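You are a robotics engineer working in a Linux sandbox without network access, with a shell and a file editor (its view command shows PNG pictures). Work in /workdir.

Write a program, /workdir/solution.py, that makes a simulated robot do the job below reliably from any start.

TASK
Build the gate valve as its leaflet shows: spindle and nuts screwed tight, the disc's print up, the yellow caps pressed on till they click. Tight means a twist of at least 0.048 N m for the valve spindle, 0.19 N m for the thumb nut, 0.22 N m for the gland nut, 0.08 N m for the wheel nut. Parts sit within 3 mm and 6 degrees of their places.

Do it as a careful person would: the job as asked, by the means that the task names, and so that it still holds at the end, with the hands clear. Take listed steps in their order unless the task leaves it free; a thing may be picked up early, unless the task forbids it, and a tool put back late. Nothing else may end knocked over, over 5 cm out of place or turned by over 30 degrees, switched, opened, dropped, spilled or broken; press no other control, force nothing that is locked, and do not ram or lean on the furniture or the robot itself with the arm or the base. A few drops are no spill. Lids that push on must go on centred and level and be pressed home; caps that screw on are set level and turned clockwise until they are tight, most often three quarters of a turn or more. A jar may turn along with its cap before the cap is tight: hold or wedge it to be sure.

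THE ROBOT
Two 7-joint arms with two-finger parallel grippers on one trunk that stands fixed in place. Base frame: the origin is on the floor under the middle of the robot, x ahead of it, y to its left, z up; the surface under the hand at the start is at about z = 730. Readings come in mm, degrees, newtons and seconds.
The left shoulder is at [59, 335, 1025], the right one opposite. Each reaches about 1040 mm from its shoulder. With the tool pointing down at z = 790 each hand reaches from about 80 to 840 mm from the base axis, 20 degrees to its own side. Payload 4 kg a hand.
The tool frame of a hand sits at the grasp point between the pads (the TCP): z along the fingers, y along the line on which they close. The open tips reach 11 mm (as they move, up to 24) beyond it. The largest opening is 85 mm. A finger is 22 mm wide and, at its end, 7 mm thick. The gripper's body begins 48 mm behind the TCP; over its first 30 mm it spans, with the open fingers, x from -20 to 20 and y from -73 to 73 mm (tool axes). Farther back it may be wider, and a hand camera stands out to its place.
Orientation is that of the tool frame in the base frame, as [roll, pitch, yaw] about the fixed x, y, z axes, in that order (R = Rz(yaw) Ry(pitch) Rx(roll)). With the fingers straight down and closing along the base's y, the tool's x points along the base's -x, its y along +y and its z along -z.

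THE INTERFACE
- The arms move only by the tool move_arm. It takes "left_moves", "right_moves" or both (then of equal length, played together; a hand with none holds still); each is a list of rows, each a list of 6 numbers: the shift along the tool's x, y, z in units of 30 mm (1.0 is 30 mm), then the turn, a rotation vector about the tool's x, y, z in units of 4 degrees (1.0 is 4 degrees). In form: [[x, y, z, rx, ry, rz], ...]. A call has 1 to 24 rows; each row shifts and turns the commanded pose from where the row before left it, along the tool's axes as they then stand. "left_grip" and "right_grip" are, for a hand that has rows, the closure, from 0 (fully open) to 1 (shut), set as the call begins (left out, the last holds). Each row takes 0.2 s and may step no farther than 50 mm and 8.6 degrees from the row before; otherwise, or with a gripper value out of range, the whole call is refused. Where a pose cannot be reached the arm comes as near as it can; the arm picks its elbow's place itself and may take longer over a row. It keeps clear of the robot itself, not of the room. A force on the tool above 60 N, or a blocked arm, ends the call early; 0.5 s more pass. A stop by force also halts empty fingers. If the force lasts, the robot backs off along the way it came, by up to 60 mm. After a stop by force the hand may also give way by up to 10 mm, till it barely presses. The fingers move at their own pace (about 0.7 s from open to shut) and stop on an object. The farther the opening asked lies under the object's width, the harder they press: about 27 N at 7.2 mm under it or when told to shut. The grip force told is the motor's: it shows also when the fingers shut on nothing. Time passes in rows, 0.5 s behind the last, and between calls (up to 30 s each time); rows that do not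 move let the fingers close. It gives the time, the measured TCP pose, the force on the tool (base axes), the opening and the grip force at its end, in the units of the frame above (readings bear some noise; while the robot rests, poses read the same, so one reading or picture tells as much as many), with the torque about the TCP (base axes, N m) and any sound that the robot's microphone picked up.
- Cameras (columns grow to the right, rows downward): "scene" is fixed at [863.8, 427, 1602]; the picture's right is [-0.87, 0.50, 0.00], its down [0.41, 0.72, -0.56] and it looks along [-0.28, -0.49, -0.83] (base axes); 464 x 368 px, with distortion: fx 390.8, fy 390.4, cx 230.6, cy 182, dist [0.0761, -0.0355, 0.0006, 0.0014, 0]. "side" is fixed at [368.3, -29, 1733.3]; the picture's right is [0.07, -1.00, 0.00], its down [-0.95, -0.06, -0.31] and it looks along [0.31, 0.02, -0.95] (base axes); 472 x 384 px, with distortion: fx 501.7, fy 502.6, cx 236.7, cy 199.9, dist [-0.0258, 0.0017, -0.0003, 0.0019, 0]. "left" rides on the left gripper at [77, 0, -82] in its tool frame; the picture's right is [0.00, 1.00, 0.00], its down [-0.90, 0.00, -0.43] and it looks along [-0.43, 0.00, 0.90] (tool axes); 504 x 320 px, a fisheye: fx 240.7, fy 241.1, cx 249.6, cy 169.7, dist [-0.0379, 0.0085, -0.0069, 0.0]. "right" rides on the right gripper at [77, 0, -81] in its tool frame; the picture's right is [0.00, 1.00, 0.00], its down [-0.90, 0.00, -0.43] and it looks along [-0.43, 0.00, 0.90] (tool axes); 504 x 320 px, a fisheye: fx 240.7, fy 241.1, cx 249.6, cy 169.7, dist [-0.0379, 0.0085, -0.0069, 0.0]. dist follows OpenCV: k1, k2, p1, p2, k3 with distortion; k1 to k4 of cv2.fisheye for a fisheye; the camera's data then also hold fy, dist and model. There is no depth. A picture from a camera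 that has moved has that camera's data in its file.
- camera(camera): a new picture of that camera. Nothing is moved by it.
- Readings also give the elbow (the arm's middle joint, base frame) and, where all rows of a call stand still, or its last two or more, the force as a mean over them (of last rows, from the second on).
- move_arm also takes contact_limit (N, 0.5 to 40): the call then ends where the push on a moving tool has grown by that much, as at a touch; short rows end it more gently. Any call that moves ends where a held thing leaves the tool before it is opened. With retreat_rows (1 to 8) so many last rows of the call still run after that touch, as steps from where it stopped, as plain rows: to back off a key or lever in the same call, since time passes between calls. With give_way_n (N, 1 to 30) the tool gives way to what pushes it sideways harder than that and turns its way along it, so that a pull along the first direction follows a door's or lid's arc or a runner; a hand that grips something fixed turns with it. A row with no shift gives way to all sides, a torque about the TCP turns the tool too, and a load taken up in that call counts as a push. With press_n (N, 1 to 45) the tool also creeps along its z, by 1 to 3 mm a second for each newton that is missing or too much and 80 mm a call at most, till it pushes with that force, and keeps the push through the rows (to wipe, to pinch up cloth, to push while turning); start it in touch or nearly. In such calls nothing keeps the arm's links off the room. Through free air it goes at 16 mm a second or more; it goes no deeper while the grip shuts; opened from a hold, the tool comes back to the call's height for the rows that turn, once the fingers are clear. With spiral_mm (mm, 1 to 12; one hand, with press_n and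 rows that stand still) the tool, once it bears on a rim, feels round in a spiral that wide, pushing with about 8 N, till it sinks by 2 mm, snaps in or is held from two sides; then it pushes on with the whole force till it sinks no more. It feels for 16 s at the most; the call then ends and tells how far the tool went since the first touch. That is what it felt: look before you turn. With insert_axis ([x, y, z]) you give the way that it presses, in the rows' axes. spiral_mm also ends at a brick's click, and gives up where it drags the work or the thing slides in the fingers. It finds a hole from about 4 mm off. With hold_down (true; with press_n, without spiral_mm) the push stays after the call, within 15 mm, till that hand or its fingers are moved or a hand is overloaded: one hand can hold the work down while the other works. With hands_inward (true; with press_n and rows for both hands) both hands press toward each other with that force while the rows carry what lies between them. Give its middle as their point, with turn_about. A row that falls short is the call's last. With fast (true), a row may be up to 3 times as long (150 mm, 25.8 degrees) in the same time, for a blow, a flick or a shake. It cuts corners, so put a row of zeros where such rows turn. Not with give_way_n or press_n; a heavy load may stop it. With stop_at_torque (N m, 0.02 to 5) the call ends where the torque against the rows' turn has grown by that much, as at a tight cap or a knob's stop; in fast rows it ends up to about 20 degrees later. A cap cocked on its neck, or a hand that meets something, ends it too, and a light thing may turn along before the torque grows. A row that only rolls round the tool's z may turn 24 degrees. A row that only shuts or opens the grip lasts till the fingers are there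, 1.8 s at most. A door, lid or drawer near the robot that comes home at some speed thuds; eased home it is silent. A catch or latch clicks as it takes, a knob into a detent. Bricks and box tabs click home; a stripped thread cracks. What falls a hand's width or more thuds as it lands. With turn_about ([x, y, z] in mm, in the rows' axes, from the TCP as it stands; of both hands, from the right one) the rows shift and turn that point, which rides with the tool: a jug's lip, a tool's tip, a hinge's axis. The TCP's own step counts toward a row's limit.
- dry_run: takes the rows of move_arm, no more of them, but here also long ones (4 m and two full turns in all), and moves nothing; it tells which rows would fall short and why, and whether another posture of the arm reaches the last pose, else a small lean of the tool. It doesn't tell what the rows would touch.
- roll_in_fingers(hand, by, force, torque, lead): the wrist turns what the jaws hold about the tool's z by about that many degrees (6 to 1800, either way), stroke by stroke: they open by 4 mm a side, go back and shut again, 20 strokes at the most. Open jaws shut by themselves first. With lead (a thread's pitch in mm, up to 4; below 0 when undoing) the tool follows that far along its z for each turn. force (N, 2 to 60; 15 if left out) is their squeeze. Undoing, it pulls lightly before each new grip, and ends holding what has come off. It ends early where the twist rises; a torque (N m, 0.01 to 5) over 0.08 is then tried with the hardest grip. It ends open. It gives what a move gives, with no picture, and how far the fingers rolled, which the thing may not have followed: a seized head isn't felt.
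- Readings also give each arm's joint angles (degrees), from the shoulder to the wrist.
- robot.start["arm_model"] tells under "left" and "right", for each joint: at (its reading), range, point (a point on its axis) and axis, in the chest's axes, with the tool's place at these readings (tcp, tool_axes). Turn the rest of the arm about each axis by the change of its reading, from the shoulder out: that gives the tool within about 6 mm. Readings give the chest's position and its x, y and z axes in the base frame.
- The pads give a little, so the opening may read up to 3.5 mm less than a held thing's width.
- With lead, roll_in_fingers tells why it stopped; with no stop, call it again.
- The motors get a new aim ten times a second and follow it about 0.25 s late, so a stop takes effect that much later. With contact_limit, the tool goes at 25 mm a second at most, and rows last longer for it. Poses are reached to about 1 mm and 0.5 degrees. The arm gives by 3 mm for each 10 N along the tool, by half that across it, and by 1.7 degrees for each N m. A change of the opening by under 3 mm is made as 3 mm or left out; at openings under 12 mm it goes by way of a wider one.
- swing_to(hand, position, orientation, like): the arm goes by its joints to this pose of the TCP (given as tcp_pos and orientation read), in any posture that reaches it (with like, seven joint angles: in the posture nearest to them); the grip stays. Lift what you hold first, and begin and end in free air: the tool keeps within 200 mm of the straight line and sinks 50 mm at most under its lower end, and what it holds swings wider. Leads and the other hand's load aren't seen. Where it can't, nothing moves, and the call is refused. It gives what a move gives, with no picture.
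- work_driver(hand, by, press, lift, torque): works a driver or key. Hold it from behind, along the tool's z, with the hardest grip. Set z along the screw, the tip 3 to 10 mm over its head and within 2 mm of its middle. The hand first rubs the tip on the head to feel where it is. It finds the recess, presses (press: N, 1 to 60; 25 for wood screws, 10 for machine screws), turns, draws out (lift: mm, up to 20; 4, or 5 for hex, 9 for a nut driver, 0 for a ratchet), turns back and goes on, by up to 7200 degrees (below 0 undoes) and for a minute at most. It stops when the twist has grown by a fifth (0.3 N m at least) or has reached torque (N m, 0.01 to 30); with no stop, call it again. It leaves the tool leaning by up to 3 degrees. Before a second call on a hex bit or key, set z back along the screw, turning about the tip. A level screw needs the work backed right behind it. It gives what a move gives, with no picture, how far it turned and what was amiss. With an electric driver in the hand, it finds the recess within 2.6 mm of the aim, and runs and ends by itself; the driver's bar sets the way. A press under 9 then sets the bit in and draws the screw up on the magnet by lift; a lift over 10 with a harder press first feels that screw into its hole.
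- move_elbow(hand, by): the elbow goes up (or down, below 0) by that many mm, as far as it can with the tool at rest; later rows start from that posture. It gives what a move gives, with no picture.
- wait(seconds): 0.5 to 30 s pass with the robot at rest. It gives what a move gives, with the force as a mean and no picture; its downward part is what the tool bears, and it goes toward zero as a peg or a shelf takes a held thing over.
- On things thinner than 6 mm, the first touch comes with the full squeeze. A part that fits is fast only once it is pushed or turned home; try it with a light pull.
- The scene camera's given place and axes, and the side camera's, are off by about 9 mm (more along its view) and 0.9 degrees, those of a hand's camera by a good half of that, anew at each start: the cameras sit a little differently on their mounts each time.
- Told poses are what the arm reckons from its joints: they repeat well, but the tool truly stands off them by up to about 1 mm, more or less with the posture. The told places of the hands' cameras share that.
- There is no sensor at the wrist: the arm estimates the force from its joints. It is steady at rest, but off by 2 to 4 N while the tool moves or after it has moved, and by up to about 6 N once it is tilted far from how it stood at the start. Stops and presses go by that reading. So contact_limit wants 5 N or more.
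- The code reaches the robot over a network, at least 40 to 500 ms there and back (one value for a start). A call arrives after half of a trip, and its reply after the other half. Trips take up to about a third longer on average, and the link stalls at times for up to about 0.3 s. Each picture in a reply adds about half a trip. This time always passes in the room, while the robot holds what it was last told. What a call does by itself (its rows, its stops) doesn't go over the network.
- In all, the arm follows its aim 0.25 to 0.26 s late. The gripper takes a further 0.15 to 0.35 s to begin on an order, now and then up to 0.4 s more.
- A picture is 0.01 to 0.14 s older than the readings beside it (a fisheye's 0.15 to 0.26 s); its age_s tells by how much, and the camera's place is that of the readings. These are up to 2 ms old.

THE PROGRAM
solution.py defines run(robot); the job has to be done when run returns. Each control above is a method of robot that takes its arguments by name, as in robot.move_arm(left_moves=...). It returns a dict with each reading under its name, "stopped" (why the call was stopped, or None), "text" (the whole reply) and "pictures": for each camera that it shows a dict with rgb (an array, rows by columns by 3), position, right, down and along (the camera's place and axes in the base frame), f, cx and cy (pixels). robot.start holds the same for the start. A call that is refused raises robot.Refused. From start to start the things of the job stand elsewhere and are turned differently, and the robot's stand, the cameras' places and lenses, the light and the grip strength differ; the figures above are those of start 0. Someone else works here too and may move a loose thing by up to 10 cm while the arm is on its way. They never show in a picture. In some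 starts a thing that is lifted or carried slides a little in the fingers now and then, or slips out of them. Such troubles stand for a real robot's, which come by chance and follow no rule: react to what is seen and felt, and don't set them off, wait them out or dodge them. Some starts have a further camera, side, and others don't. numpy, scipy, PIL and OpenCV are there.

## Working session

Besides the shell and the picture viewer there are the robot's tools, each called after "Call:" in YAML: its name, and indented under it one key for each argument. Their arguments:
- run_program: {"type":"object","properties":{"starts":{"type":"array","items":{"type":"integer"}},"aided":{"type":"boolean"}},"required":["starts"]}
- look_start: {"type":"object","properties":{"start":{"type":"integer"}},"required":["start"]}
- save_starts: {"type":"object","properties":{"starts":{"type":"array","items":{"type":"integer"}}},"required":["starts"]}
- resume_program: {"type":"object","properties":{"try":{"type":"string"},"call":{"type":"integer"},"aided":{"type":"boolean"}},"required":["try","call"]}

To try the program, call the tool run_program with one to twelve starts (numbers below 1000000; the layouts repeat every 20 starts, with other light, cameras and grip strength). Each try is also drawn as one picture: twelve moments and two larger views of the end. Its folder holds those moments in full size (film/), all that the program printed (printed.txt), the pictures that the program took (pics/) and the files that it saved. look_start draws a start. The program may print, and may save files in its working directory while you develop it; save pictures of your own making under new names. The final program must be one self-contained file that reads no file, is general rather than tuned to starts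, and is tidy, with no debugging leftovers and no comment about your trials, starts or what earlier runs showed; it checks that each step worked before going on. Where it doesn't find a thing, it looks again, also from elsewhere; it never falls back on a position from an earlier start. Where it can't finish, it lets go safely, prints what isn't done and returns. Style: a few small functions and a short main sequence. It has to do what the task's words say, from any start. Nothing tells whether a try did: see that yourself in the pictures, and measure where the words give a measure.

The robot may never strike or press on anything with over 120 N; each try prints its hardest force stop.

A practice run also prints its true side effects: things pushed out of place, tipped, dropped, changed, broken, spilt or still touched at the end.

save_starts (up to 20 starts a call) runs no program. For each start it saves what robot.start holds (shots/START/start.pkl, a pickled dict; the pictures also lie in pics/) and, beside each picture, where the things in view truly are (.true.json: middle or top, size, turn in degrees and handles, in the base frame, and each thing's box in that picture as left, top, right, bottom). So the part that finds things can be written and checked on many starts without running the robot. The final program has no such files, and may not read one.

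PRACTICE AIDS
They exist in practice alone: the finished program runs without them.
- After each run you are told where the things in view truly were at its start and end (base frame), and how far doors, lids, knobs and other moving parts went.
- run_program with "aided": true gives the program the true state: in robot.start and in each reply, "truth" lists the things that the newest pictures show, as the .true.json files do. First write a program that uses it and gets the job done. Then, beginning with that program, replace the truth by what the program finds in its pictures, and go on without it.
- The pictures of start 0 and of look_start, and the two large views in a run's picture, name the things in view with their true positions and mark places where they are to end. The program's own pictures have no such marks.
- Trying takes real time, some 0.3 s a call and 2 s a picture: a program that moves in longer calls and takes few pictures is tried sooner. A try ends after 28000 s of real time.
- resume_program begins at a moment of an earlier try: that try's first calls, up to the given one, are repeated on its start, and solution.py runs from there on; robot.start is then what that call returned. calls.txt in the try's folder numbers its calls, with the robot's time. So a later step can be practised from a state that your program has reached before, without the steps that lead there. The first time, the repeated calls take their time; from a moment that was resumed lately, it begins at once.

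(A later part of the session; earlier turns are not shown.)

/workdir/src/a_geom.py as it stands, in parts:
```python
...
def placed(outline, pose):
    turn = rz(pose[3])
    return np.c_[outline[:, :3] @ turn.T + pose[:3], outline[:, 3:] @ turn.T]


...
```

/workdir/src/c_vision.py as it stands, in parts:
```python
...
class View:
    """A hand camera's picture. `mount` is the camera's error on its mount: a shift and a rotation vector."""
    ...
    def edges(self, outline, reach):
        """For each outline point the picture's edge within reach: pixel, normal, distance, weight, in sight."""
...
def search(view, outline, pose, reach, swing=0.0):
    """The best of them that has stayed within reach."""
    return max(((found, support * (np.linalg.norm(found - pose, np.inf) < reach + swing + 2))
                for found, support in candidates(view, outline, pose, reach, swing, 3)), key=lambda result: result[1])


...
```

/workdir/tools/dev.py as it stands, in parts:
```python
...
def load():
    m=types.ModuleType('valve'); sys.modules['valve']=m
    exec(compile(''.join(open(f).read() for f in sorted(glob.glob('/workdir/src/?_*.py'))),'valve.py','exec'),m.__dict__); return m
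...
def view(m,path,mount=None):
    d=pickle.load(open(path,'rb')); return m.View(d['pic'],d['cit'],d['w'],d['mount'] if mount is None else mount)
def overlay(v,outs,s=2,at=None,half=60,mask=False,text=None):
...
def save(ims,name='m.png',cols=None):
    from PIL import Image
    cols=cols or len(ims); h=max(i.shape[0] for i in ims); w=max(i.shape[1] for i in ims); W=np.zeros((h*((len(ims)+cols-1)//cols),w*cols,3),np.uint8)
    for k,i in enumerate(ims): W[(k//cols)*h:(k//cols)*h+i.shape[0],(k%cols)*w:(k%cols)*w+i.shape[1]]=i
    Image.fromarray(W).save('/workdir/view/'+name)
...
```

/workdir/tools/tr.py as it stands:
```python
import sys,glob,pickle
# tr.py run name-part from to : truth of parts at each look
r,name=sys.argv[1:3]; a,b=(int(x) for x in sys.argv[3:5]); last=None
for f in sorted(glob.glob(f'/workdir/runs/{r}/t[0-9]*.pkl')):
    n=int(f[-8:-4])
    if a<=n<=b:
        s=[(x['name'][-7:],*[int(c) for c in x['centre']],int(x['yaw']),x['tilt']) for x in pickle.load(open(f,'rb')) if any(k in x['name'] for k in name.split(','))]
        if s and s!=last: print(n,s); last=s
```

```bash
cd /workdir; for s in 26 27 28 29 30 43; do ls -l --time-style=+%T runs/035_start$s/{src.py,trace.txt} | awk '{printf "%s %s  ", substr($7,18), $6}'; echo; done; for s in 27 43 28 30; do echo "## $s"; python3 tools/tr.py 035_start$s spindle,wedge 55 300 | head -9; done; echo; sed -n '/==== 4/,/PRINT/p' runs/035_start27/trace.txt | cut -c1-120 | head -14;  sed -n '/==== 2/,/PRINT/p' runs/035_start28/trace.txt | cut -c1-120 | head -12; for s in 26 29 30; do tail -n 3 runs/035_start$s/trace.txt | cut -c1-150; done
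```

```text
src.py 19:57:35  trace.txt 20:17:37  
src.py 19:57:35  trace.txt 20:19:41  
src.py 19:58:05  trace.txt 20:18:55  
src.py 19:57:33  trace.txt 20:16:54  
src.py 19:57:33  trace.txt 20:23:20  
src.py 19:58:06  trace.txt 20:19:51  
## 27
59 [('e wedge', 738, -20, 852, -90, 2), ('spindle', 730, 230, 807, -89, 0)]
65 [('e wedge', 740, -21, 787, -90, 2), ('spindle', 730, 230, 807, -89, 0)]
140 [('e wedge', 740, -21, 787, -90, 3), ('spindle', 737, -19, 865, -90, 3)]
175 [('e wedge', 740, -21, 787, -90, 1), ('spindle', 739, -19, 865, -90, 1)]
197 [('e wedge', 740, -21, 787, -90, 0), ('spindle', 741, -21, 865, -90, 0)]
210 [('e wedge', 739, -21, 787, -90, 1), ('spindle', 738, -21, 865, -90, 1)]
288 [('e wedge', 740, -20, 787, -90, 2), ('spindle', 737, -20, 865, -90, 2)]
## 43
59 [('e wedge', 739, -21, 852, -90, 2), ('spindle', 770, 224, 807, -90, 0)]
65 [('e wedge', 740, -21, 787, -91, 2), ('spindle', 770, 224, 807, -90, 0)]
140 [('e wedge', 740, -20, 787, -92, 1), ('spindle', 739, -19, 865, -92, 1)]
190 [('e wedge', 740, -21, 787, -91, 0), ('spindle', 740, -20, 865, -91, 0)]
210 [('e wedge', 741, -21, 787, -90, 1), ('spindle', 741, -21, 865, -90, 1)]
223 [('e wedge', 739, -20, 787, -90, 1), ('spindle', 738, -20, 865, -90, 1)]
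## 28
59 [('e wedge', 739, -22, 853, -90, 3), ('spindle', 754, 260, 807, -76, 0)]
65 [('e wedge', 740, -20, 787, -91, 2), ('spindle', 754, 260, 807, -76, 0)]
140 [('e wedge', 740, -21, 787, -90, 3), ('spindle', 736, -20, 865, -89, 3)]
## 30
59 [('e wedge', 740, -21, 851, -90, 3), ('spindle', 761, 279, 807, -73, 0)]
65 [('e wedge', 740, -21, 787, -90, 2), ('spindle', 761, 279, 807, -73, 0)]
140 [('e wedge', 740, -20, 787, -92, 1), ('spindle', 740, -22, 865, -92, 1)]
174 [('e wedge', 740, -20, 787, -90, 1), ('spindle', 740, -21, 865, -90, 1)]
194 [('e wedge', 740, -20, 787, -90, 1), ('spindle', 741, -20, 865, -90, 1)]

#197 t443 ==== 4 bonnet
#210 t466 search take_aim v210 d[2.38 0.12 0.   0.  ] s0.95
#214 t470 find bonnet [568.7   44.27 730.    11.48]
#219 t478 search approach v219 d[-0.42 -0.7   0.    0.1 ] s0.87
#224 t484 fetch bonnet w25.6 h-16 point[-41.19   0.    65.53] later-27
#228 t491 search see_in_hand v228 d[-0.15 -0.16  0.    0.36] s0.80
#230 t494 lower descend z919.7 (+0.7) xy[ 0.19 -0.12] F[-0.2 -1.5 -4.7]
#232 t498 lower descend z897.4 (+88.9) xy[ 0.41 -0.66] F[-1.  -0.9 -2.2] STOP
#234 t501 lower feel_down z897.6 (+4.8) xy[ 1.3  -0.75] F[-0.7 -0.1  4. ]
#236 t505 lower feel_down z897.6 (+4.8) xy[ 1.35 -0.23] F[-0.7 -1.2  1.2]
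#238 t508 lower feel_down z897.5 (+4.7) xy[ 1.6  -0.92] F[ 1.  -1.1 -0.4]
#240 t512 lower feel_down z897.7 (+4.9) xy[ 2.08 -0.93] F[-0.5 -1.4  2.4]
#243 t517 lower feel_down z897.6 (+4.8) xy[ 2.03 -1.35] F[ 0.3 -1.7  4.8]
#245 t520 lower feel_down z897.5 (+4.7) xy[ 2.04 -0.97] F[-0.1 -2.1  3.8]
#136 t394 ==== 2 gasket
#140 t402 search take_aim v140 d[1.   1.38 0.   0.  ] s0.97
#145 t415 search approach v145 d[-0.51  0.88  0.    0.03] s1.00
#150 t425 fetch gasket w57.9 h-75 point[-7.49 -0.   16.47] later-90
#154 t434 search see_in_hand v154 d[-1.07  0.25  0.   -0.7 ] s0.89
#156 t440 lower descend z918.9 (-0.1) xy[-0.51 -0.59] F[-2.3 -2.1  0.7]
#159 t450 lower descend z846.3 (+11.3) xy[ 0.13 -1.05] F[0.  0.1 2. ] STOP
#161 t453 lower feel_down z846.7 (+4.9) xy[ 0.88 -2.35] F[-2.6 -1.5  7. ]
#163 t456 lower feel_down z846.6 (+4.8) xy[ 0.85 -1.82] F[-1.1 -0.3  6.8]
#165 t460 lower feel_down z846.9 (+5.1) xy[ 0.85 -2.1 ] F[-3.   0.2  6.3]
#167 t463 lower feel_down z846.6 (+4.8) xy[ 0.9  -2.11] F[-1.2 -0.6  6.4]
#169 t466 lower feel_down z846.6 (+4.8) xy[ 0.78 -2.43] F[-0.8 -0.5  5.4]
#320 t753 lower descend z830.5 (+3.0) xy[ 0.47 -0.19] F[-3.5 -1.7  5. ]
#328 t769 search take_aim v328 d[ 0.24 -0.08  0.    0.  ] s0.94
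#367 t938 PRINT Stopped: the fingers lost the thumb nut 1. Not done: thumb nut 1, thumb nut 2, cap 1, cap 2, packing ring 1, packing ring 2, packing r
#318 t738 lower descend z829.3 (+1.8) xy[0.3  0.49] F[-1.9 -1.4  1.4]
#326 t754 search take_aim v326 d[ 0.04 -0.15  0.    0.  ] s0.85
#353 t870 PRINT Stopped: the fingers lost the thumb nut 1. Not done: thumb nut 1, thumb nut 2, cap 1, cap 2, packing ring 1, packing ring 2, packing r
#482 t1124 lower touch z826.2 (-6.6) xy[15.59 30.97] F[ 1.1 -0.1  4.2]
#483 t1126 touch -9.8 
#487 t1134 PRINT Stopped: the left arm was stopped. Not done: thumb nut 1, thumb nut 2, cap 1, cap 2, packing ring 1, packing ring 2, packing ring 3, 
```

```bash
cd /workdir; grep -A4 "^36[2-7] " runs/035_start26/log.txt | head -8 | cut -c1-260; echo; grep "^35[0-3] " runs/035_start29/log.txt | cut -c1-260; echo; grep "^48[2-7] " runs/035_start30/log.txt | cut -c1-400; echo; grep "^1[23][0-9] " runs/035_start27/log.txt | sed -n '6,17p' | cut -c1-200
```

```text
362 t915.8 move_arm left 15 {'left_grip': 1.0} p 740.1 38.2 852.5 o 180.0 -38.5 -93.3 F -4.9 -25.8 0.2 T -0.39 -0.27 0.03 w 24.1 g 38.6 q -4 79 -66 34 27 73 74
363 t920.5 move_arm left 15 {'left_grip': 0.6} p 737.3 40.3 851.5 o -178.9 -38.2 -8.8 F -4.6 -17.2 -6.3 T -0.22 -0.28 -0.26 w 36.4 g 9.2 q 36 49 14 82 15 14 -35
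364 t924.8 move_arm left 15 {'left_grip': 1.0} p 740.3 38.7 851.6 o -180.0 -37.9 -93.2 F -4.4 -28.3 0.6 T -0.41 -0.23 -0.21 w 24.1 g 38.7 q -4 79 -65 33 26 73 74
365 t929.5 move_arm left 15 {'left_grip': 0.6} p 744.6 68.3 852.9 o -177.9 -37.9 -7.3 F -1.8 6.1 -0.2 T 0.12 -0.27 -0.12 w 34.7 g 0.0 q 35 49 16 83 13 15 -34
366 t934.0 move_arm left 15 {'left_grip': 1.0} p 752.3 69.8 854.3 o -179.3 -36.4 -91.6 F 0.0 0.1 -0.8 T 0.07 -0.31 -0.09 w 0.0 g 31.4 q -6 78 -65 34 28 73 74
367 t938.3 move_arm left 14 {'left_grip': 0.6} p 733.1 36.4 852.2 o 179.7 -38.0 -7.9 F -3.4 3.8 2.1 T -0.05 -0.40 -0.05 w 37.2 g 0.0 q 38 49 16 83 7 14 -29
368 t939.6 move_arm left 1 {'left_grip': 0.42} p 733.1 34.0 852.5 o 179.6 -38.0 -7.8 F -2.2 -1.1 1.8 T 0.21 -0.29 0.09 w 51.5 g 0.7 q 38 49 16 83 6 14 -29
369 t941.2 move_arm left 4 {} p 732.6 30.7 1001.2 o 179.7 -37.9 -7.8 F -0.2 -0.1 0.7 T 0.12 -0.18 0.07 w 49.3 g 0.1 q 37 38 14 72 6 34 -25

350 t855.4 move_arm left 15 {'left_grip': 1.0} p 740.3 43.4 854.6 o -179.8 -38.0 -93.3 F 3.2 18.2 0.0 T 0.23 0.00 0.17 w 24.0 g 42.6 q -5 79 -68 34 30 74 73
351 t860.1 move_arm left 15 {'left_grip': 0.6} p 736.5 18.9 869.3 o 178.3 -40.4 -9.3 F 17.3 1.6 7.1 T -0.35 -0.86 -0.58 w 34.5 g 0.0 q 36 48 12 83 16 12 -35
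352 t864.9 move_arm left 15 {'left_grip': 1.0} p 729.2 21.3 855.4 o 179.6 -39.5 -94.3 F -3.3 -3.0 0.6 T -0.22 0.00 0.12 w 0.0 g 31.0 q -4 80 -70 35 30 73 73
353 t870.1 move_arm left 15 {'left_grip': 0.6} p 734.0 38.7 851.8 o -179.6 -37.9 -7.8 F -0.1 2.8 -1.7 T -0.57 -0.15 -0.24 w 34.0 g 0.1 q 37 49 15 82 13 14 -35

482 t1124.0 move_arm left 16 {'contact_limit': 9} p 751.2 68.5 852.3 o -177.9 -37.2 -49.9 F 1.1 -0.1 4.2 T 0.39 0.14 -0.05 w 13.2 g 0.1 q -7 58 -40 76 28 24 19
483 t1125.6 move_arm left 1 {} p 765.2 99.5 858.8 o -177.9 -37.3 -49.9 F 1.6 -1.0 2.7 T 0.33 0.17 -0.24 w 13.2 g 0.0 q -11 59 -43 73 27 27 23
484 t1127.6 move_arm left 1 {'left_grip': 0.6} p 765.1 99.6 858.7 o -177.9 -37.3 -49.8 F 1.9 -0.9 2.4 T 0.41 0.19 -0.30 w 34.0 g 0.1 q -11 59 -43 73 27 27 23
485 t1129.3 move_arm left 5 {} p 733.0 33.6 860.7 o 179.9 -37.9 -8.0 F -1.0 -0.9 5.2 T 0.14 0.07 -0.08 w 38.0 g 1.4 q 38 49 17 82 4 15 -27
486 t1130.8 move_arm left 1 {} p 734.4 32.0 859.4 o 179.8 -38.6 -7.8 F -1.2 -1.8 11.0 T 0.11 0.05 -0.01 w 37.2 g 8.8 q 39 49 18 82 4 14 -28
487 t1134.3 move_arm left 24 {'left_grip': 1.0} p 732.9 35.3 862.6 o -179.9 -38.4 -22.4 F -4.6 2.6 5.2 T 0.21 0.08 -0.09 w 32.4 g 6.8 q 23 47 -1 84 10 10 -11 stopped in row 12 (left hand): the held thing left the tool; the commanded pose is now the measured one

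125 t306.3 move_arm left 17 {'left_grip': 0.78} p 731.4 -22.2 909.2 o 179.9 -38.0 25.4 F -0.3 0.0 0.4 T -0.14 -0.28 -0.06 w 18.8 g 0.0 q 58 65 55 49 -17 58 -56
126 t309.0 move_arm left 7 {} p 732.5 -16.9 872.9 o -179.9 -37.8 -27.2 F -0.4 -0.5 -0.5 T -0.16 -0.32 -0.03 w 18.8 g 0.1 q 31 48 7 78 -16 16 13
127 t310.9 move_arm left 1 {'left_grip': 0.85} p 732.5 -16.9 872.0 o -179.9 -37.8 -27.2 F -0.4 -0.7 0.6 T -0.10 -0.38 -0.11 w 12.8 g 0.0 q 31 48 7 78 -16 16 13
128 t314.7 move_arm left 16 {'contact_limit': 9} p 733.5 -16.9 859.9 o -179.9 -38.1 -27.3 F -0.8 -0.7 4.4 T -0.07 -0.36 0.11 w 12.8 g 0.6 q 30 50 6 79 -16 14 14
129 t315.4 move_arm left 1 {} p 733.2 -17.5 871.2 o -179.9 -37.8 -27.3 F -0.4 -0.8 0.3 T -0.02 -0.42 0.06 w 12.8 g 0.1 q 31 49 7 78 -16 16 13
130 t316.6 move_arm left 1 {'left_grip': 0.78} p 733.2 -17.0 871.3 o -179.9 -37.8 -27.3 F 0.3 -1.4 -0.2 T -0.11 -0.37 0.03 w 18.8 g 0.0 q 31 48 7 78 -16 16 13
131 t318.6 move_arm left 7 {} p 732.4 -21.8 909.6 o 180.0 -37.9 24.7 F -0.9 -1.6 0.4 T -0.20 -0.43 0.14 w 18.8 g 0.2 q 59 65 56 50 -19 58 -55
132 t319.4 move_arm left 1 {} p 732.2 -22.0 909.6 o -180.0 -37.9 24.8 F -0.4 -2.0 1.1 T -0.26 -0.24 0.10 w 18.8 g 0.1 q 59 65 56 50 -19 58 -55
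133 t325.2 move_arm left 24 {'left_grip': 1.0} p 731.9 -18.2 909.6 o -179.9 -38.1 -12.6 F 2.3 -1.2 1.4 T -0.08 -0.50 0.15 w 9.6 g 35.9 q 47 48 29 75 -20 24 -6
134 t330.5 move_arm left 24 {'left_grip': 1.0} p 734.8 -14.1 909.7 o -179.6 -38.0 -57.6 F 0.7 -0.9 1.4 T 0.24 -0.14 0.00 w 9.6 g 36.1 q 10 51 -17 67 -18 34 53
135 t333.6 move_arm left 12 {'left_grip': 1.0} p 737.0 -13.1 909.7 o -179.7 -37.6 -80.1 F 0.1 -0.7 0.4 T 0.28 -0.39 -0.10 w 9.6 g 35.5 q 6 61 -24 47 -14 58 71
136 t338.3 move_arm left 17 {'left_grip': 0.78} p 731.0 -23.1 908.9 o 179.9 -37.7 24.9 F 0.8 -0.3 1.0 T -0.23 -0.05 -0.03 w 18.4 g 0.1 q 59 66 56 49 -20 58 -55
```

```bash
cd /workdir; for s in 26 27 28 29 30 43; do echo "## $s"; grep "calibrate" runs/035_start$s/trace.txt | tail -1 | cut -c20-150;  grep "take_aim\|====\|see_in_hand\|check_seat" runs/035_start$s/trace.txt | awk '/====/{printf "\n%s: ",$5; next} {gsub(/.*search /,""); gsub(/ +/," "); sub(/take_aim/,"A"); sub(/see_in_hand/,"H"); sub(/check_seat/,"C"); printf "%s | ",$0}' | cut -c1-200; echo; done; python3 tools/tr.py 035_start28 gasket 130 400; sed -n 1,8p runs/020_start0/log.txt | cut -c1-150
```

```text
## 26
rue mount[-3.35 -4.48  4.56 -0.14  0.    0.45] tray[677.5  257.64 748.    -8.94] valve[740.67 -20.9  730.    -0.  ]

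wedge: A v45 d[-0.37 0.24 0. 0. ] s0.89 | H v59 d[-0.33 -0.37 0. 0. ] s0.94 | C v65 d[-0.74 -0.62 0. 0. ] s0.98 | 
spindle: A v69 d[-0.57 -0.44 0. 0. ] s0.98 | 
gasket: A v140 d[-0.18 -0.17 0. 0. ] s0.91 | H v154 d[-0.28 -0.01 0. 0.18] s0.77 | C v177 d[ 0.06 -1.06 0. -0.16] s0.91 | 
thrust: A v190 d[ 0.45 -0.44 0. 0. ] s0.91 | H v204 d[-0.13 0.05 0. 0. ] s0.76 | C v210 d[ 1.64 -0.39 0. 0. ] s0.85 | 
bonnet: A v223 d[ 0.66 -0.4 0. 0. ] s0.92 | H v241 d[-0.08 -0.32 0. -0.15] s0.70 | C v248 d[ 0.18 -0.45 0. 0.63] s0.96 | 
washer: H v269 d[ 0.59 -0.65 0. 0. ] s1.00 | C v275 d[-1.23 1.02 0. 0. ] s0.83 | 
washer: H v293 d[ 0.23 -0.48 0. 0. ] s0.97 | C v299 d[-0.03 -1.01 0. 0. ] s0.74 | 
thumb: H v317 d[ 0.09 -0.17 0. 0. ] s0.88 | A v328 d[ 0.24 -0.08 0. 0. ] s0.94 | 

## 27
rue mount[-0.94  4.3   6.17 -0.06  0.09  0.13] tray[645.62 234.44 748.     0.92] valve[740.77 -19.77 730.    -0.18]

wedge: A v45 d[-1.94 0.58 0. 0. ] s0.76 | H v59 d[ 0.2 -0.33 0. 0. ] s0.91 | C v65 d[ 0.02 -1.11 0. 0. ] s0.96 | 
spindle: A v69 d[-0.47 -0.23 0. 0. ] s0.89 | 
gasket: A v140 d[ 1.03 -0.29 0. 0. ] s0.92 | H v154 d[ 0.25 -1.03 0. -0.34] s0.90 | C v162 d[ 2.49 -0.78 0. 0.11] s0.91 | 
thrust: A v175 d[2.25 0.26 0. 0. ] s0.98 | H v189 d[ 0.24 -0.19 0. 0. ] s0.92 | C v197 d[ 2.72 -1.24 0. 0. ] s0.94 | 
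bonnet: A v210 d[2.38 0.12 0. 0. ] s0.95 | H v228 d[-0.15 -0.16 0. 0.36] s0.80 | A v288 d[2.44 0.19 0. 0. ] s0.98 | H v302 d[-0.2 -0.29 0. 0.24] s0.80 | A v359 d[2.54 0.07 0. 0. ] s0.96 | H v373 d[-0.

## 28
rue mount[  2.12   3.41 -10.08   0.54   0.66   0.41] tray[669.47 243.18 748.    14.44] valve[739.17 -20.16 730.     0.1 ]

wedge: A v45 d[-1.26 0.04 0. 0. ] s0.89 | H v59 d[-0.34 -1.09 0. 0. ] s0.97 | C v65 d[-1.61 0.24 0. 0. ] s0.93 | 
spindle: A v69 d[-1.56 0.17 0. 0. ] s0.96 | 
gasket: A v140 d[1. 1.38 0. 0. ] s0.97 | H v154 d[-1.07 0.25 0. -0.7 ] s0.89 | A v202 d[0.78 1.39 0. 0. ] s0.95 | H v216 d[-1.22 0.32 0. -0.36] s0.86 | A v264 d[0.97 1.26 0. 0. ] s0.92 | H v278 d[-1.1

## 29
rue mount[ 3.05 -0.08  5.09 -0.49  0.04 -0.32] tray[690.89 238.05 748.     4.1 ] valve[739.86 -19.14 730.     0.  ]

wedge: A v45 d[-0.81 0.22 0. 0. ] s0.89 | H v59 d[0.49 0.51 0. 0. ] s0.89 | C v65 d[-0.8 -0.45 0. 0. ] s0.93 | 
spindle: A v69 d[-1.09 -0.26 0. 0. ] s0.91 | 
gasket: A v140 d[0.61 0.33 0. 0. ] s0.93 | H v154 d[ 0.3 -0.4 0. -0.05] s0.76 | C v175 d[-0.15 0.52 0. -0.05] s0.89 | 
thrust: A v188 d[0.08 0.55 0. 0. ] s0.93 | H v202 d[0.46 0.09 0. 0. ] s0.89 | C v208 d[ 0.61 -0.01 0. 0. ] s0.79 | 
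bonnet: A v221 d[-0.09 0.71 0. 0. ] s0.95 | H v239 d[ 0.16 1.06 0. -3.36] s0.74 | C v246 d[1. 0.1 0. 0.63] s0.97 | 
washer: H v267 d[ 0.42 -0.08 0. 0. ] s1.00 | C v273 d[-0.69 -0.46 0. 0. ] s0.81 | 
washer: H v291 d[0.56 0.03 0. 0. ] s0.91 | C v297 d[0.56 0.07 0. 0. ] s0.83 | 
thumb: H v315 d[ 0.21 -0.03 0. 0. ] s0.90 | A v326 d[ 0.04 -0.15 0. 0. ] s0.85 | 

## 30
rue mount[ 2.17 -3.4  -1.84 -0.37 -0.24 -0.14] tray[679.31 259.55 748.    16.62] valve[741.09 -20.65 730.     0.02]

wedge: A v45 d[-0.88 0.22 0. 0. ] s0.90 | H v59 d[-0.35 -0.5 0. 0. ] s0.97 | C v65 d[-1.53 -0.85 0. 0. ] s0.91 | 
spindle: A v69 d[-1.56 -0.45 0. 0. ] s0.98 | 
gasket: A v140 d[0.69 0.61 0. 0. ] s0.93 | H v154 d[-0.26 -0.97 0. 0.25] s0.87 | C v161 d[ 0.14 0.27 0. -0.14] s0.91 | 
thrust: A v174 d[-0.13 -0.03 0. 0. ] s0.98 | H v188 d[-0.35 -0.1 0. 0. ] s0.92 | C v194 d[-0.01 0.28 0. 0. ] s0.75 | 
bonnet: A v207 d[ 0.29 -0.05 0. 0. ] s0.92 | H v225 d[-0.88 -0.46 0. 3.15] s0.61 | A v315 d[0.02 0.06 0. 0. ] s0.95 | H v329 d[ 1.93 -1.03 0. -1.76] s0.64 | C v336 d[ 1.03 -0.22 0. 0.63] s0.99 | 
washer: H v357 d[-0.12 0.31 0. 0. ] s0.94 | C v363 d[-1.03 -0.9 0. 0. ] s0.71 | 
washer: H v381 d[-0.42 0.23 0. 0. ] s0.97 | C v387 d[-0.61 -0.33 0. 0. ] s0.83 | 
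thumb: H v405 d[0.28 0.31 0. 0. ] s0.90 | A v416 d[-0.01 -0.08 0. 0. ] s0.81 | 

## 43
rue mount[ 5.09 -2.86 -1.28 -0.11 -0.81  0.05] tray[685.7  229.27 748.    -0.48] valve[741.1  -20.95 730.    -0.05]

wedge: A v45 d[-1.16 0.14 0. 0. ] s0.91 | H v59 d[-0.11 -0.97 0. 0. ] s1.00 | C v65 d[-1.5 -0.21 0. 0. ] s1.00 | 
spindle: A v69 d[-1.54 -0.43 0. 0. ] s0.96 | 
gasket: A v140 d[0.55 0.64 0. 0. ] s0.89 | H v154 d[-0.55 -1.07 0. 0.04] s0.94 | C v177 d[ 1.39 -0.03 0. 0.14] s0.85 | 
thrust: A v190 d[1.4 0.26 0. 0. ] s0.91 | H v204 d[-0.09 -0.55 0. 0. ] s0.89 | C v210 d[ 1.82 -0.5 0. 0. ] s0.94 | 
bonnet: A v223 d[1.59 0.22 0. 0. ] s0.92 | H v250 d[-0.42 -0.98 0. 0.12] s0.78 | A v306 d[1.78 0.34 0. 0. ] s0.91 | H v320 d[ 0.08 -0.93 0. 0.21] s0.75 | A v381 d[1.83 0.19 0. 0. ] s0.97 | H v395 d[-0

140 [(' gasket', 598, 225, 758, -76, 0)]
154 [(' gasket', 739, -21, 934, -91, 1)]
202 [(' gasket', 598, 224, 758, -75, 0)]
216 [(' gasket', 738, -21, 935, -90, 1)]
264 [(' gasket', 598, 224, 758, -76, 0)]
278 [(' gasket', 739, -21, 935, -91, 1)]
326 [(' gasket', 598, 225, 758, -76, 0)]
340 [(' gasket', 738, -22, 934, -90, 0)]
585 t1317.5 wait right 0 {'seconds': 0.5} p 733.3 -80.3 865.7 o 179.4 -38.7 45.5 F -7.5 -5.5 16.1 T 0.18 0.00 0.24 w 14.8 g 26.5 q -3 51 -27 83 -4 17 
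586 t1319.2 move_arm right 1 {'right_grip': 0.66} p 733.2 -80.3 865.5 o 179.4 -38.7 45.5 F -2.4 -3.5 0.8 T 0.25 -0.06 0.20 w 28.9 g 0.0 q -3 51 -27 83
587 t1320.2 move_arm right 1 {} p 733.5 -80.0 885.5 o 179.8 -38.1 45.2 F -1.0 -3.2 -0.9 T 0.44 -0.18 0.26 w 28.9 g 0.2 q -2 49 -26 81 -4 21 38
588 t1321.2 move_arm right 1 {} p 733.5 -79.9 885.6 o 179.9 -38.1 45.2 F -1.7 -4.0 0.1 T 0.44 -0.18 0.27 w 28.9 g 0.1 q -2 49 -26 81 -4 21 39
589 camera right
590 camera scene
591 t1324.8 move_arm right 10 {} p 646.3 -360.2 1004.9 o -179.7 -38.1 14.9 F -1.8 -3.1 0.6 T 0.37 0.01 0.37 w 28.9 g 0.0 q -30 23 -25 102 -14 23 36
592 t1326.7 swing_to right 0 {} p 646.8 -359.8 1004.2 o -179.7 -38.0 14.9 F -2.1 -2.6 -1.5 T 0.34 -0.28 0.16 w 28.9 g 0.0 q -17 21 -8 102 -31 26 50
```

```bash
cd /workdir; for s in 29 30; do python3 tools/tr.py 035_start$s "valve bonnet" 200 340; done; for s in 26 29 43; do sed -n '/==== 2/,/==== 3/p' runs/035_start$s/trace.txt | grep lower | cut -c1-120; done; cat > tools/t9.py <<'E'
import sys; sys.path.insert(0,'/workdir/tools')
import dev,pickle,numpy as np; m=dev.load()
ims=[]
for s,n,o,z in ((27,45,m.BODY,730),(27,140,m.BODY,730),(28,45,m.BODY,730),(28,140,m.BODY,730)):
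    r=f'/workdir/runs/035_start{s}'; v=dev.view(m,f'{r}/v{n:04d}.pkl'); val=pickle.load(open(r+'/ck00.pkl','rb'))[1]['left'].valve
    p,su=m.search(v,o,val,4); print(s,n,p-val,su)
    for nm,sl in (('loz',slice(0,60)),('pocket',slice(60,84)),('plate',slice(84,None))):
        q,su=m.fit([v],o[sl],p,'xy'); print('   ',nm,(q-val)[:2],round(su,2), v.edges(m.placed(o[sl],p),2)[4].sum())
    ims.append(dev.overlay(v,[m.placed(o,p)],2,mask=True))
dev.save(ims,'m.png',2)
E
python3 tools/t9.py
```

```text
202 [(' bonnet', 572, 24, 762, -59, 0)]
239 [(' bonnet', 740, -18, 963, -94, 1)]
246 [(' bonnet', 741, -20, 843, -90, 0)]
207 [(' bonnet', 569, 50, 762, -77, 0)]
225 [(' bonnet', 741, -21, 964, -91, 3)]
315 [(' bonnet', 567, 50, 762, -87, 0)]
329 [(' bonnet', 740, -20, 965, -91, 2)]
336 [(' bonnet', 741, -20, 843, -90, 0)]
#156 t441 lower descend z918.6 (-0.4) xy[0.07 0.21] F[-0.8  0.3  2.1]
#159 t450 lower descend z846.6 (+11.6) xy[ 0.24 -0.92] F[-0.5  1.5  0.7] STOP
#161 t454 lower feel_down z847.4 (+5.3) xy[ 0.58 -1.13] F[-0.3  1.3  5.8]
#163 t457 lower feel_down z847.8 (+5.7) xy[-0.31 -1.47] F[-2.4  1.9  6.3]
#165 t461 lower feel_down z848.1 (+6.0) xy[ 0.6  -2.77] F[-1.8  1.2  8.5]
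#167 t465 lower feel_down z848.0 (+5.9) xy[ 0.6  -2.63] F[-2.6  0.4  7. ]
#169 t468 lower feel_down z848.0 (+5.9) xy[-0.01 -1.79] F[-2.6  1.6  8.4]
#171 t471 lower feel_down z847.4 (+5.3) xy[ 0.36 -2.33] F[-1.4  1.   6.6]
#173 t475 lower feel_down z841.1 (-1.0) xy[ 0.4  -1.77] F[-1.8  2.9 -1. ]
#174 t477 lower descend z836.2 (+1.2) xy[ 0.11 -0.61] F[-3.4  6.3  1.4]
#156 t431 lower descend z919.0 (-0.0) xy[-0.16 -0.36] F[ 1.7 -0.5 -1.6]
#159 t441 lower descend z846.7 (+11.7) xy[ 0.55 -1.68] F[ 0.2  0.4 -1.2] STOP
#161 t444 lower feel_down z847.1 (+4.9) xy[ 0.5  -1.82] F[-2.9 -0.1  4.9]
#163 t448 lower feel_down z846.7 (+4.5) xy[ 0.5  -1.74] F[-1.1  0.4  4.1]
#165 t451 lower feel_down z847.5 (+5.3) xy[ 0.96 -2.48] F[-1.3 -0.6  6. ]
#167 t455 lower feel_down z847.9 (+5.7) xy[ 0.51 -3.1 ] F[ 0.1 -0.7  5. ]
#169 t458 lower feel_down z846.8 (+4.6) xy[ 0.31 -1.85] F[-0.2  1.1  4.4]
#171 t461 lower feel_down z842.1 (-0.1) xy[ 0.24 -2.13] F[ 0.   1.1 -1.4]
#172 t463 lower descend z835.9 (+0.9) xy[ 0.57 -0.76] F[0.  2.9 0.8]
#156 t389 lower descend z918.9 (-0.1) xy[ 0.12 -0.6 ] F[ 0.  -0.9 -0.1]
#159 t398 lower descend z845.8 (+10.8) xy[-0.38 -1.07] F[-1.4 -0.5  0.8] STOP
#161 t400 lower feel_down z847.3 (+6.0) xy[ 0.63 -1.76] F[-1.7  0.6  6. ]
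#163 t403 lower feel_down z847.2 (+5.9) xy[ 0.73 -1.32] F[-1.   1.6  6. ]
#165 t406 lower feel_down z848.0 (+6.7) xy[ 0.31 -2.13] F[-2.2  0.6  6.2]
#167 t409 lower feel_down z847.7 (+6.4) xy[ 0.75 -2.42] F[-1.1 -0.9  5.5]
#169 t412 lower feel_down z847.5 (+6.1) xy[-0.59 -2.24] F[-2.7  0.5  5.6]
#171 t415 lower feel_down z846.6 (+5.2) xy[-0.39 -2.67] F[-2.5  1.5  5.8]
#173 t418 lower feel_down z841.9 (+0.6) xy[ 0.09 -2.35] F[-0.6 -0.4  0.1]
#174 t419 lower descend z836.0 (+1.0) xy[-0.12 -1.35] F[-2.1  1.1 -0.2]
27 45 [-1.94  0.58  0.    0.  ] 0.7590361445783133
    loz [-1.69  1.72] 0.73 29
    pocket [-1.61  0.45] 1.0 24
    plate [-1.93  2.44] 0.67 30
27 140 [-0.92  0.3   0.    0.  ] 0.9243697478991597
    loz [-0.98 -0.11] 0.95 60
    pocket [-0.75  0.23] 0.88 24
    plate [-0.95  0.63] 0.97 35
28 45 [-1.26  0.04  0.    0.  ] 0.8860759493670886
    loz [-1.3   0.05] 0.87 29
    pocket [-1.33  0.04] 1.0 24
    plate [-0.78  0.05] 0.75 26
28 140 [-0.26  1.42  0.    0.  ] 0.968421052631579
    loz [-0.29  1.22] 1.0 44
    pocket [-0.17  1.61] 1.0 24
    plate [-0.19  1.06] 0.75 27
```

View /workdir/view/m.png

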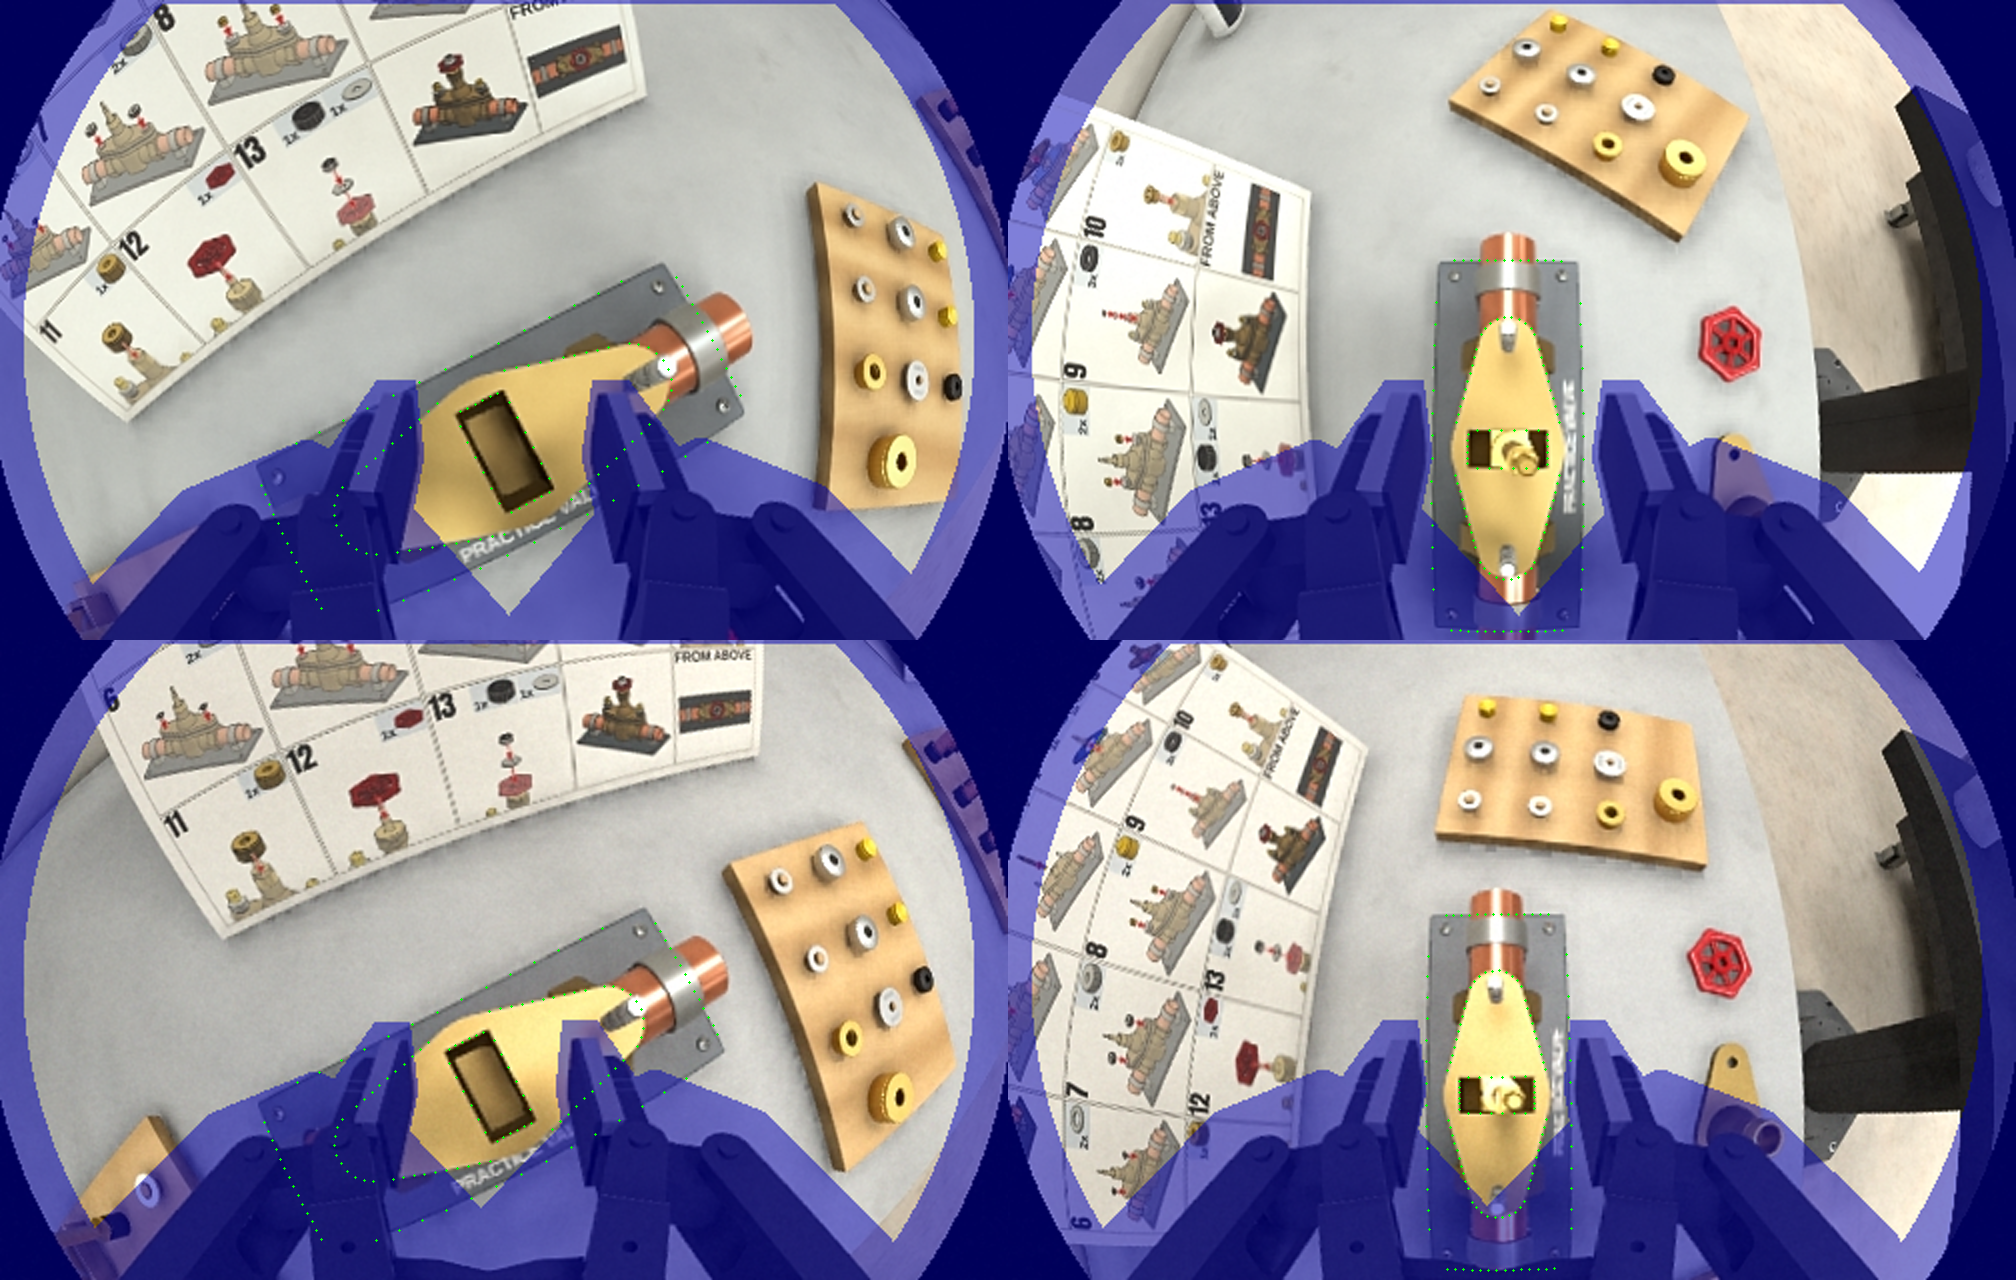

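```bash
cd /workdir; cat > tools/t10.py <<'E'
import sys; sys.path.insert(0,'/workdir/tools')
import dev,pickle,glob,re,numpy as np; m=dev.load()
from scipy.spatial.transform import Rotation as Ro
for s in (28,27):
    r=f'/workdir/runs/035_start{s}'; log={int(l.split()[0]):l for l in open(r+'/log.txt')}
    fs=[f for f in sorted(glob.glob(r+'/v*.pkl')) if pickle.load(open(f,'rb'))['side']=='left']; cit=pickle.load(open(fs[-1],'rb'))['cit']; val=pickle.load(open(r+'/ck00.pkl','rb'))[1]['left']
    for f in fs[:22]:
        n=int(f[-8:-4]); d=pickle.load(open(f,'rb')); v=m.View(d['pic'],cit,d['w'],val.mount); l=log[n-1].split(); i=l.index('p'); p=np.array(l[i+1:i+4],float); o=np.array(l[i+5:i+8],float)
        R=Ro.from_euler('xyz',o,degrees=True).as_matrix(); q,su=m.search(v,m.BODY,val.valve,4)
        print(s,n,p,o,'cam-read',v.tcp-p,'rot',Ro.from_matrix(v.tool_axes@R.T).as_rotvec(degrees=True),'cam o',Ro.from_matrix(v.tool_axes).as_euler('xyz',degrees=True),'valve',(q-val.valve)[:2] if su>.6 else '',d['pic'].get('age_s'))
E
python3 tools/t10.py | sed 's/  */ /g'; head -c 600 runs/035_start28/calls.txt
```

```text
28 29 [ 550. 263.9 1000.5] [-180. -29.9 0.2] cam-read [-0.81 0.14 -0.11] rot [ 0.04 -0.01 -0.02] cam o [-179.96 -29.91 0.16] valve [ 0.16 -2.23] 0.231
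28 32 [627.5 189.4 915.6] [-180. -25.1 54.9] cam-read [-1.16 -0.22 0.41] rot [0.02 0.13 0. ] cam o [-179.87 -25.04 54.85] valve [-0.17 0.44] 0.239
28 35 [641.6 353. 914.9] [-179.9 -35.1 -75.1] cam-read [ 0.18 -0.55 -0.24] rot [-0.01 0.01 -0. ] cam o [-179.92 -35.11 -75.09] valve 0.241
28 38 [717.2 109.7 912.8] [-179.9 -45.1 -80. ] cam-read [-0.11 -0.24 -0.27] rot [0. 0.03 0.01] cam o [-179.94 -45.09 -79.96] valve [-0.06 -0.3 ] 0.252
28 41 [658.8 -41.8 914.8] [-179.9 -29.9 14.9] cam-read [-0.78 -0.07 0.24] rot [0. 0.1 0.02] cam o [-179.86 -29.8 14.9 ] valve [0.06 0.17] 0.23
28 45 [732.9 -16.4 874.9] [179.9 -38. -26.9] cam-read [-0.38 -0.23 0.7 ] rot [0.04 0.02 0.02] cam o [179.94 -37.97 -26.9 ] valve [-1.26 0.04] 0.226
28 50 [727.3 318.8 857.1] [179.8 -38.2 -12.5] cam-read [-0.87 0.05 -0.26] rot [ 0.03 0. -0.01] cam o [179.84 -38.19 -12.53] valve [-1.71 -3.63] 0.234
28 59 [728. -16.4 901.6] [179.8 -38.1 -26.9] cam-read [-0.89 -0.4 0.08] rot [ 0.06 0.03 -0.03] cam o [179.85 -38.05 -26.96] valve [-1.13 0.43] 0.237
28 65 [729.9 -16.1 875.1] [-180. -38. -26.9] cam-read [-0.64 -0.17 0.08] rot [ 0. -0.02 -0.02] cam o [-179.99 -38.02 -26.92] valve [-1.41 0.25] 0.227
28 69 [730.7 -16.2 874.5] [179.9 -37.9 -25.1] cam-read [-0.62 -0.4 0.32] rot [ 0.01 0.03 -0.05] cam o [179.89 -37.87 -25.15] valve [-1.42 0.12] 0.225
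28 74 [744.8 260.9 901.2] [179.9 -38.1 -10.6] cam-read [-0.69 -0.37 -0.14] rot [ 0.06 -0.01 0.03] cam o [179.97 -38.1 -10.61] valve [-1.65 -2.7 ] 0.253
28 140 [737.7 -15.8 950.3] [-179.8 -38.2 -90.2] cam-read [ 0.19 -0.47 -1.23] rot [0.04 0.04 0.03] cam o [-179.85 -38.16 -90.14] valve [-0.26 1.42] 0.227
28 145 [595.3 228.8 808.1] [-179.9 -37.9 -75.8] cam-read [ 0.12 -0.31 0.21] rot [-0.03 0. -0. ] cam o [-179.91 -37.93 -75.8 ] valve 0.247
28 154 [739. -14.6 949.2] [179.7 -38. -89.8] cam-read [ 0.28 -0.41 0.28] rot [-0.02 0.01 -0.02] cam o [179.69 -38.02 -89.82] valve 0.226
28 202 [737.5 -15.8 949.4] [180. -38.1 -90.2] cam-read [-0.15 -0.7 -0.44] rot [-0.02 -0.04 0.05] cam o [-179.95 -38.12 -90.17] valve [-0.48 1.43] 0.224
28 207 [595.4 229.6 808.2] [179.9 -38. -75.5] cam-read [-0.13 -0.42 0.09] rot [ 0. -0.02 0.06] cam o [179.93 -38. -75.46] valve 0.247
28 216 [738.5 -14.4 949.7] [179.9 -38. -89.8] cam-read [ 0.04 -0.06 -0.41] rot [-0. 0.08 -0.06] cam o [179.8 -38. -89.8] valve 0.239
28 264 [737.3 -16.1 950.2] [-179.8 -37.9 -90.3] cam-read [ 0.16 -0.33 -0.3 ] rot [-0.03 0.02 -0.04] cam o [-179.83 -37.93 -90.32] valve [-0.3 1.3] 0.225
28 269 [594.7 230.1 808.4] [179.9 -38.1 -75.4] cam-read [ 0.12 -0.4 0.27] rot [ 0.01 0.03 -0.05] cam o [179.86 -38.09 -75.43] valve 0.239
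28 278 [738.7 -14.4 949.3] [180. -37.9 -90.1] cam-read [-0.19 -0.28 -0.41] rot [-0.06 0.03 0.03] cam o [179.96 -37.96 -90.04] valve 0.247
28 326 [737.8 -15.3 950.2] [179.9 -38.2 -90.1] cam-read [-0.11 -0.42 -0.04] rot [0.02 0.02 0.04] cam o [179.88 -38.18 -90.05] valve [-0.44 0.77] 0.232
28 331 [594.9 229.1 807.9] [-180. -38. -75.9] cam-read [-0.33 -0.06 0.29] rot [ 0.01 0.05 -0.01] cam o [179.94 -37.98 -75.88] valve 0.229
27 29 [ 551.2 265.1 1000.7] [-180. -30. 0.2] cam-read [ 0.23 -0.25 0.03] rot [ 0.03 -0.07 0.02] cam o [-179.97 -30.07 0.21] valve [ 0.7 -1.68] 0.242
27 32 [608. 173.7 915.6] [179.9 -24.7 54.9] cam-read [ 0.74 -0.35 -0.27] rot [ 0.01 -0.06 0.05] cam o [179.85 -24.75 54.97] valve [ 0.55 -2.65] 0.262
27 35 [623. 338.3 914.4] [179.6 -35.2 -74.9] cam-read [ 0.22 0.51 -0.06] rot [0.05 0.05 0.03] cam o [179.56 -35.14 -74.85] valve 0.24
27 38 [717.5 110.9 913.4] [-179.8 -44.9 -80.3] cam-read [ 0.45 0.65 -0.15] rot [ 0. -0.01 0.06] cam o [-179.78 -44.9 -80.26] valve [-0.19 -0.56] 0.23
27 41 [658.1 -42.7 914.8] [-179.8 -30.2 14.9] cam-read [ 0.51 -0.29 -0.24] rot [-0.01 -0.01 -0.01] cam o [-179.81 -30.21 14.9 ] valve [0.09 0.33] 0.244
27 45 [734.4 -16.2 875.1] [179.8 -37.9 -26.8] cam-read [ 0.07 -0.22 0.06] rot [-0.01 -0.04 -0.04] cam o [179.81 -37.94 -26.84] valve [-1.96 0.57] 0.252
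27 50 [720. 293.8 856.1] [179.8 -38.2 -26. ] cam-read [-0.09 0.08 0.03] rot [0.04 0.02 0.04] cam o [179.83 -38.16 -25.99] valve [-0.74 -2.67] 0.251
27 59 [730.1 -15.9 899.6] [180. -38.1 -27.2] cam-read [-0.05 0.24 0.14] rot [-0.01 0.03 -0.06] cam o [179.97 -38.08 -27.24] valve [-0.63 0.87] 0.241
27 65 [731.3 -16.3 874.9] [180. -38.1 -27.2] cam-read [-0.19 0.13 0.24] rot [-0.01 -0. -0.03] cam o [179.99 -38.11 -27.23] valve [-0.2 -0.19] 0.249
27 69 [732.2 -15.5 875.2] [179.7 -38. -24.7] cam-read [-0.01 -0.05 0.06] rot [ 0.02 -0.01 -0.04] cam o [179.73 -38. -24.75] valve [-1.12 1.1 ] 0.241
27 74 [723.2 233.9 901.3] [-179.8 -38.1 -24.3] cam-read [ 0.11 0.2 -0.37] rot [ 0. -0. 0.04] cam o [-179.79 -38.1 -24.27] valve [-0.91 -1.91] 0.259
27 140 [738.3 -14.6 949.3] [179.9 -37.9 -89.8] cam-read [0.35 0.63 0.17] rot [-0.03 -0.01 0.01] cam o [179.92 -37.93 -89.8 ] valve [-0.92 0.3 ] 0.231
27 145 [571. 237.3 808.1] [179.8 -37.9 -89.2] cam-read [0.24 0.95 0.08] rot [0.04 0.01 0.01] cam o [179.78 -37.86 -89.18] valve 0.256
27 154 [739.5 -15. 950.1] [179.9 -38.1 -90. ] cam-read [ 0.48 0.43 -0.25] rot [0.07 0.04 0.01] cam o [179.85 -38.03 -89.96] valve 0.254
27 162 [739.2 -16.5 951.6] [-179.9 -37.9 -90.1] cam-read [ 0.28 0.68 -0.02] rot [ 0.05 -0.01 0.04] cam o [-179.89 -37.85 -90.06] valve [ 0.48 -0.6 ] 0.234
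27 175 [732.5 -15.9 953.4] [-179.8 -37.9 -27.2] cam-read [0.1 0.24 0.08] rot [-0.01 0.04 0.04] cam o [-179.84 -37.87 -27.13] valve [0.37 0.55] 0.239
27 180 [725.9 183.1 811. ] [179.9 -38.2 -44.8] cam-read [0.26 0.52 0.02] rot [ 0.04 0.01 -0.03] cam o [179.93 -38.16 -44.85] valve [-0.64 -1.76] 0.241
27 189 [734.2 -15. 953. ] [179.9 -38.2 -27. ] cam-read [-0.14 0.11 -0.07] rot [ 0. 0.02 -0.03] cam o [179.89 -38.18 -27.02] valve [0.15 1.48] 0.259
27 197 [732.8 -15. 955.2] [179.8 -38.1 -27. ] cam-read [ 0.35 0.07 -0.07] rot [ 0.01 -0.04 -0.01] cam o [179.83 -38.14 -27.03] valve [0.9 0.11] 0.24
27 210 [732.5 -16.3 952.6] [-180. -38. -26.8] cam-read [-0. -0.05 0.05] rot [-0.01 0. -0.04] cam o [179.99 -38. -26.83] valve [0.43 0.69] 0.238
27 214 [529.1 80.6 905. ] [-179.8 -25. -20.2] cam-read [ 0.34 -0.23 0.16] rot [-0.02 0.01 0.02] cam o [-179.83 -24.99 -20.17] valve 0.24
27 219 [561.2 45.8 829.7] [-180. -38. -15.4] cam-read [ 0.28 -0.15 -0.05] rot [-0.04 -0.05 -0.03] cam o [179.97 -38.05 -15.42] valve [ 1.58 -1.27] 0.255
1 3.2 s move_arm
2 12.7 s swing_to
3 14.0 s move_arm
4 19.6 s move_arm
5 20.9 s swing_to
6 22.2 s move_arm
7 23.8 s move_arm
8 25.4 s move_arm
9 26.7 s move_arm
10 27.2 s camera
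11 31.0 s move_arm
12 32.5 s move_arm
13 32.9 s camera
14 37.6 s move_arm
15 39.1 s move_arm
16 39.5 s camera
17 42.9 s move_arm
18 45.1 s move_arm
19 45.5 s camera
20 49.6 s move_arm
21 51.1 s move_arm
22 51.5 s camera
23 55.9 s move_arm
24 58.0 s swing_to
25 59.3 s move_arm
26 61.0 s move_arm
27 63.3 s move_arm
28 65.3 s move_arm
29 65.7 s camera
30 69.1 s move_arm
31 70.6 s move_arm
32 71.0 s camera
33 75.9 s move_a
```

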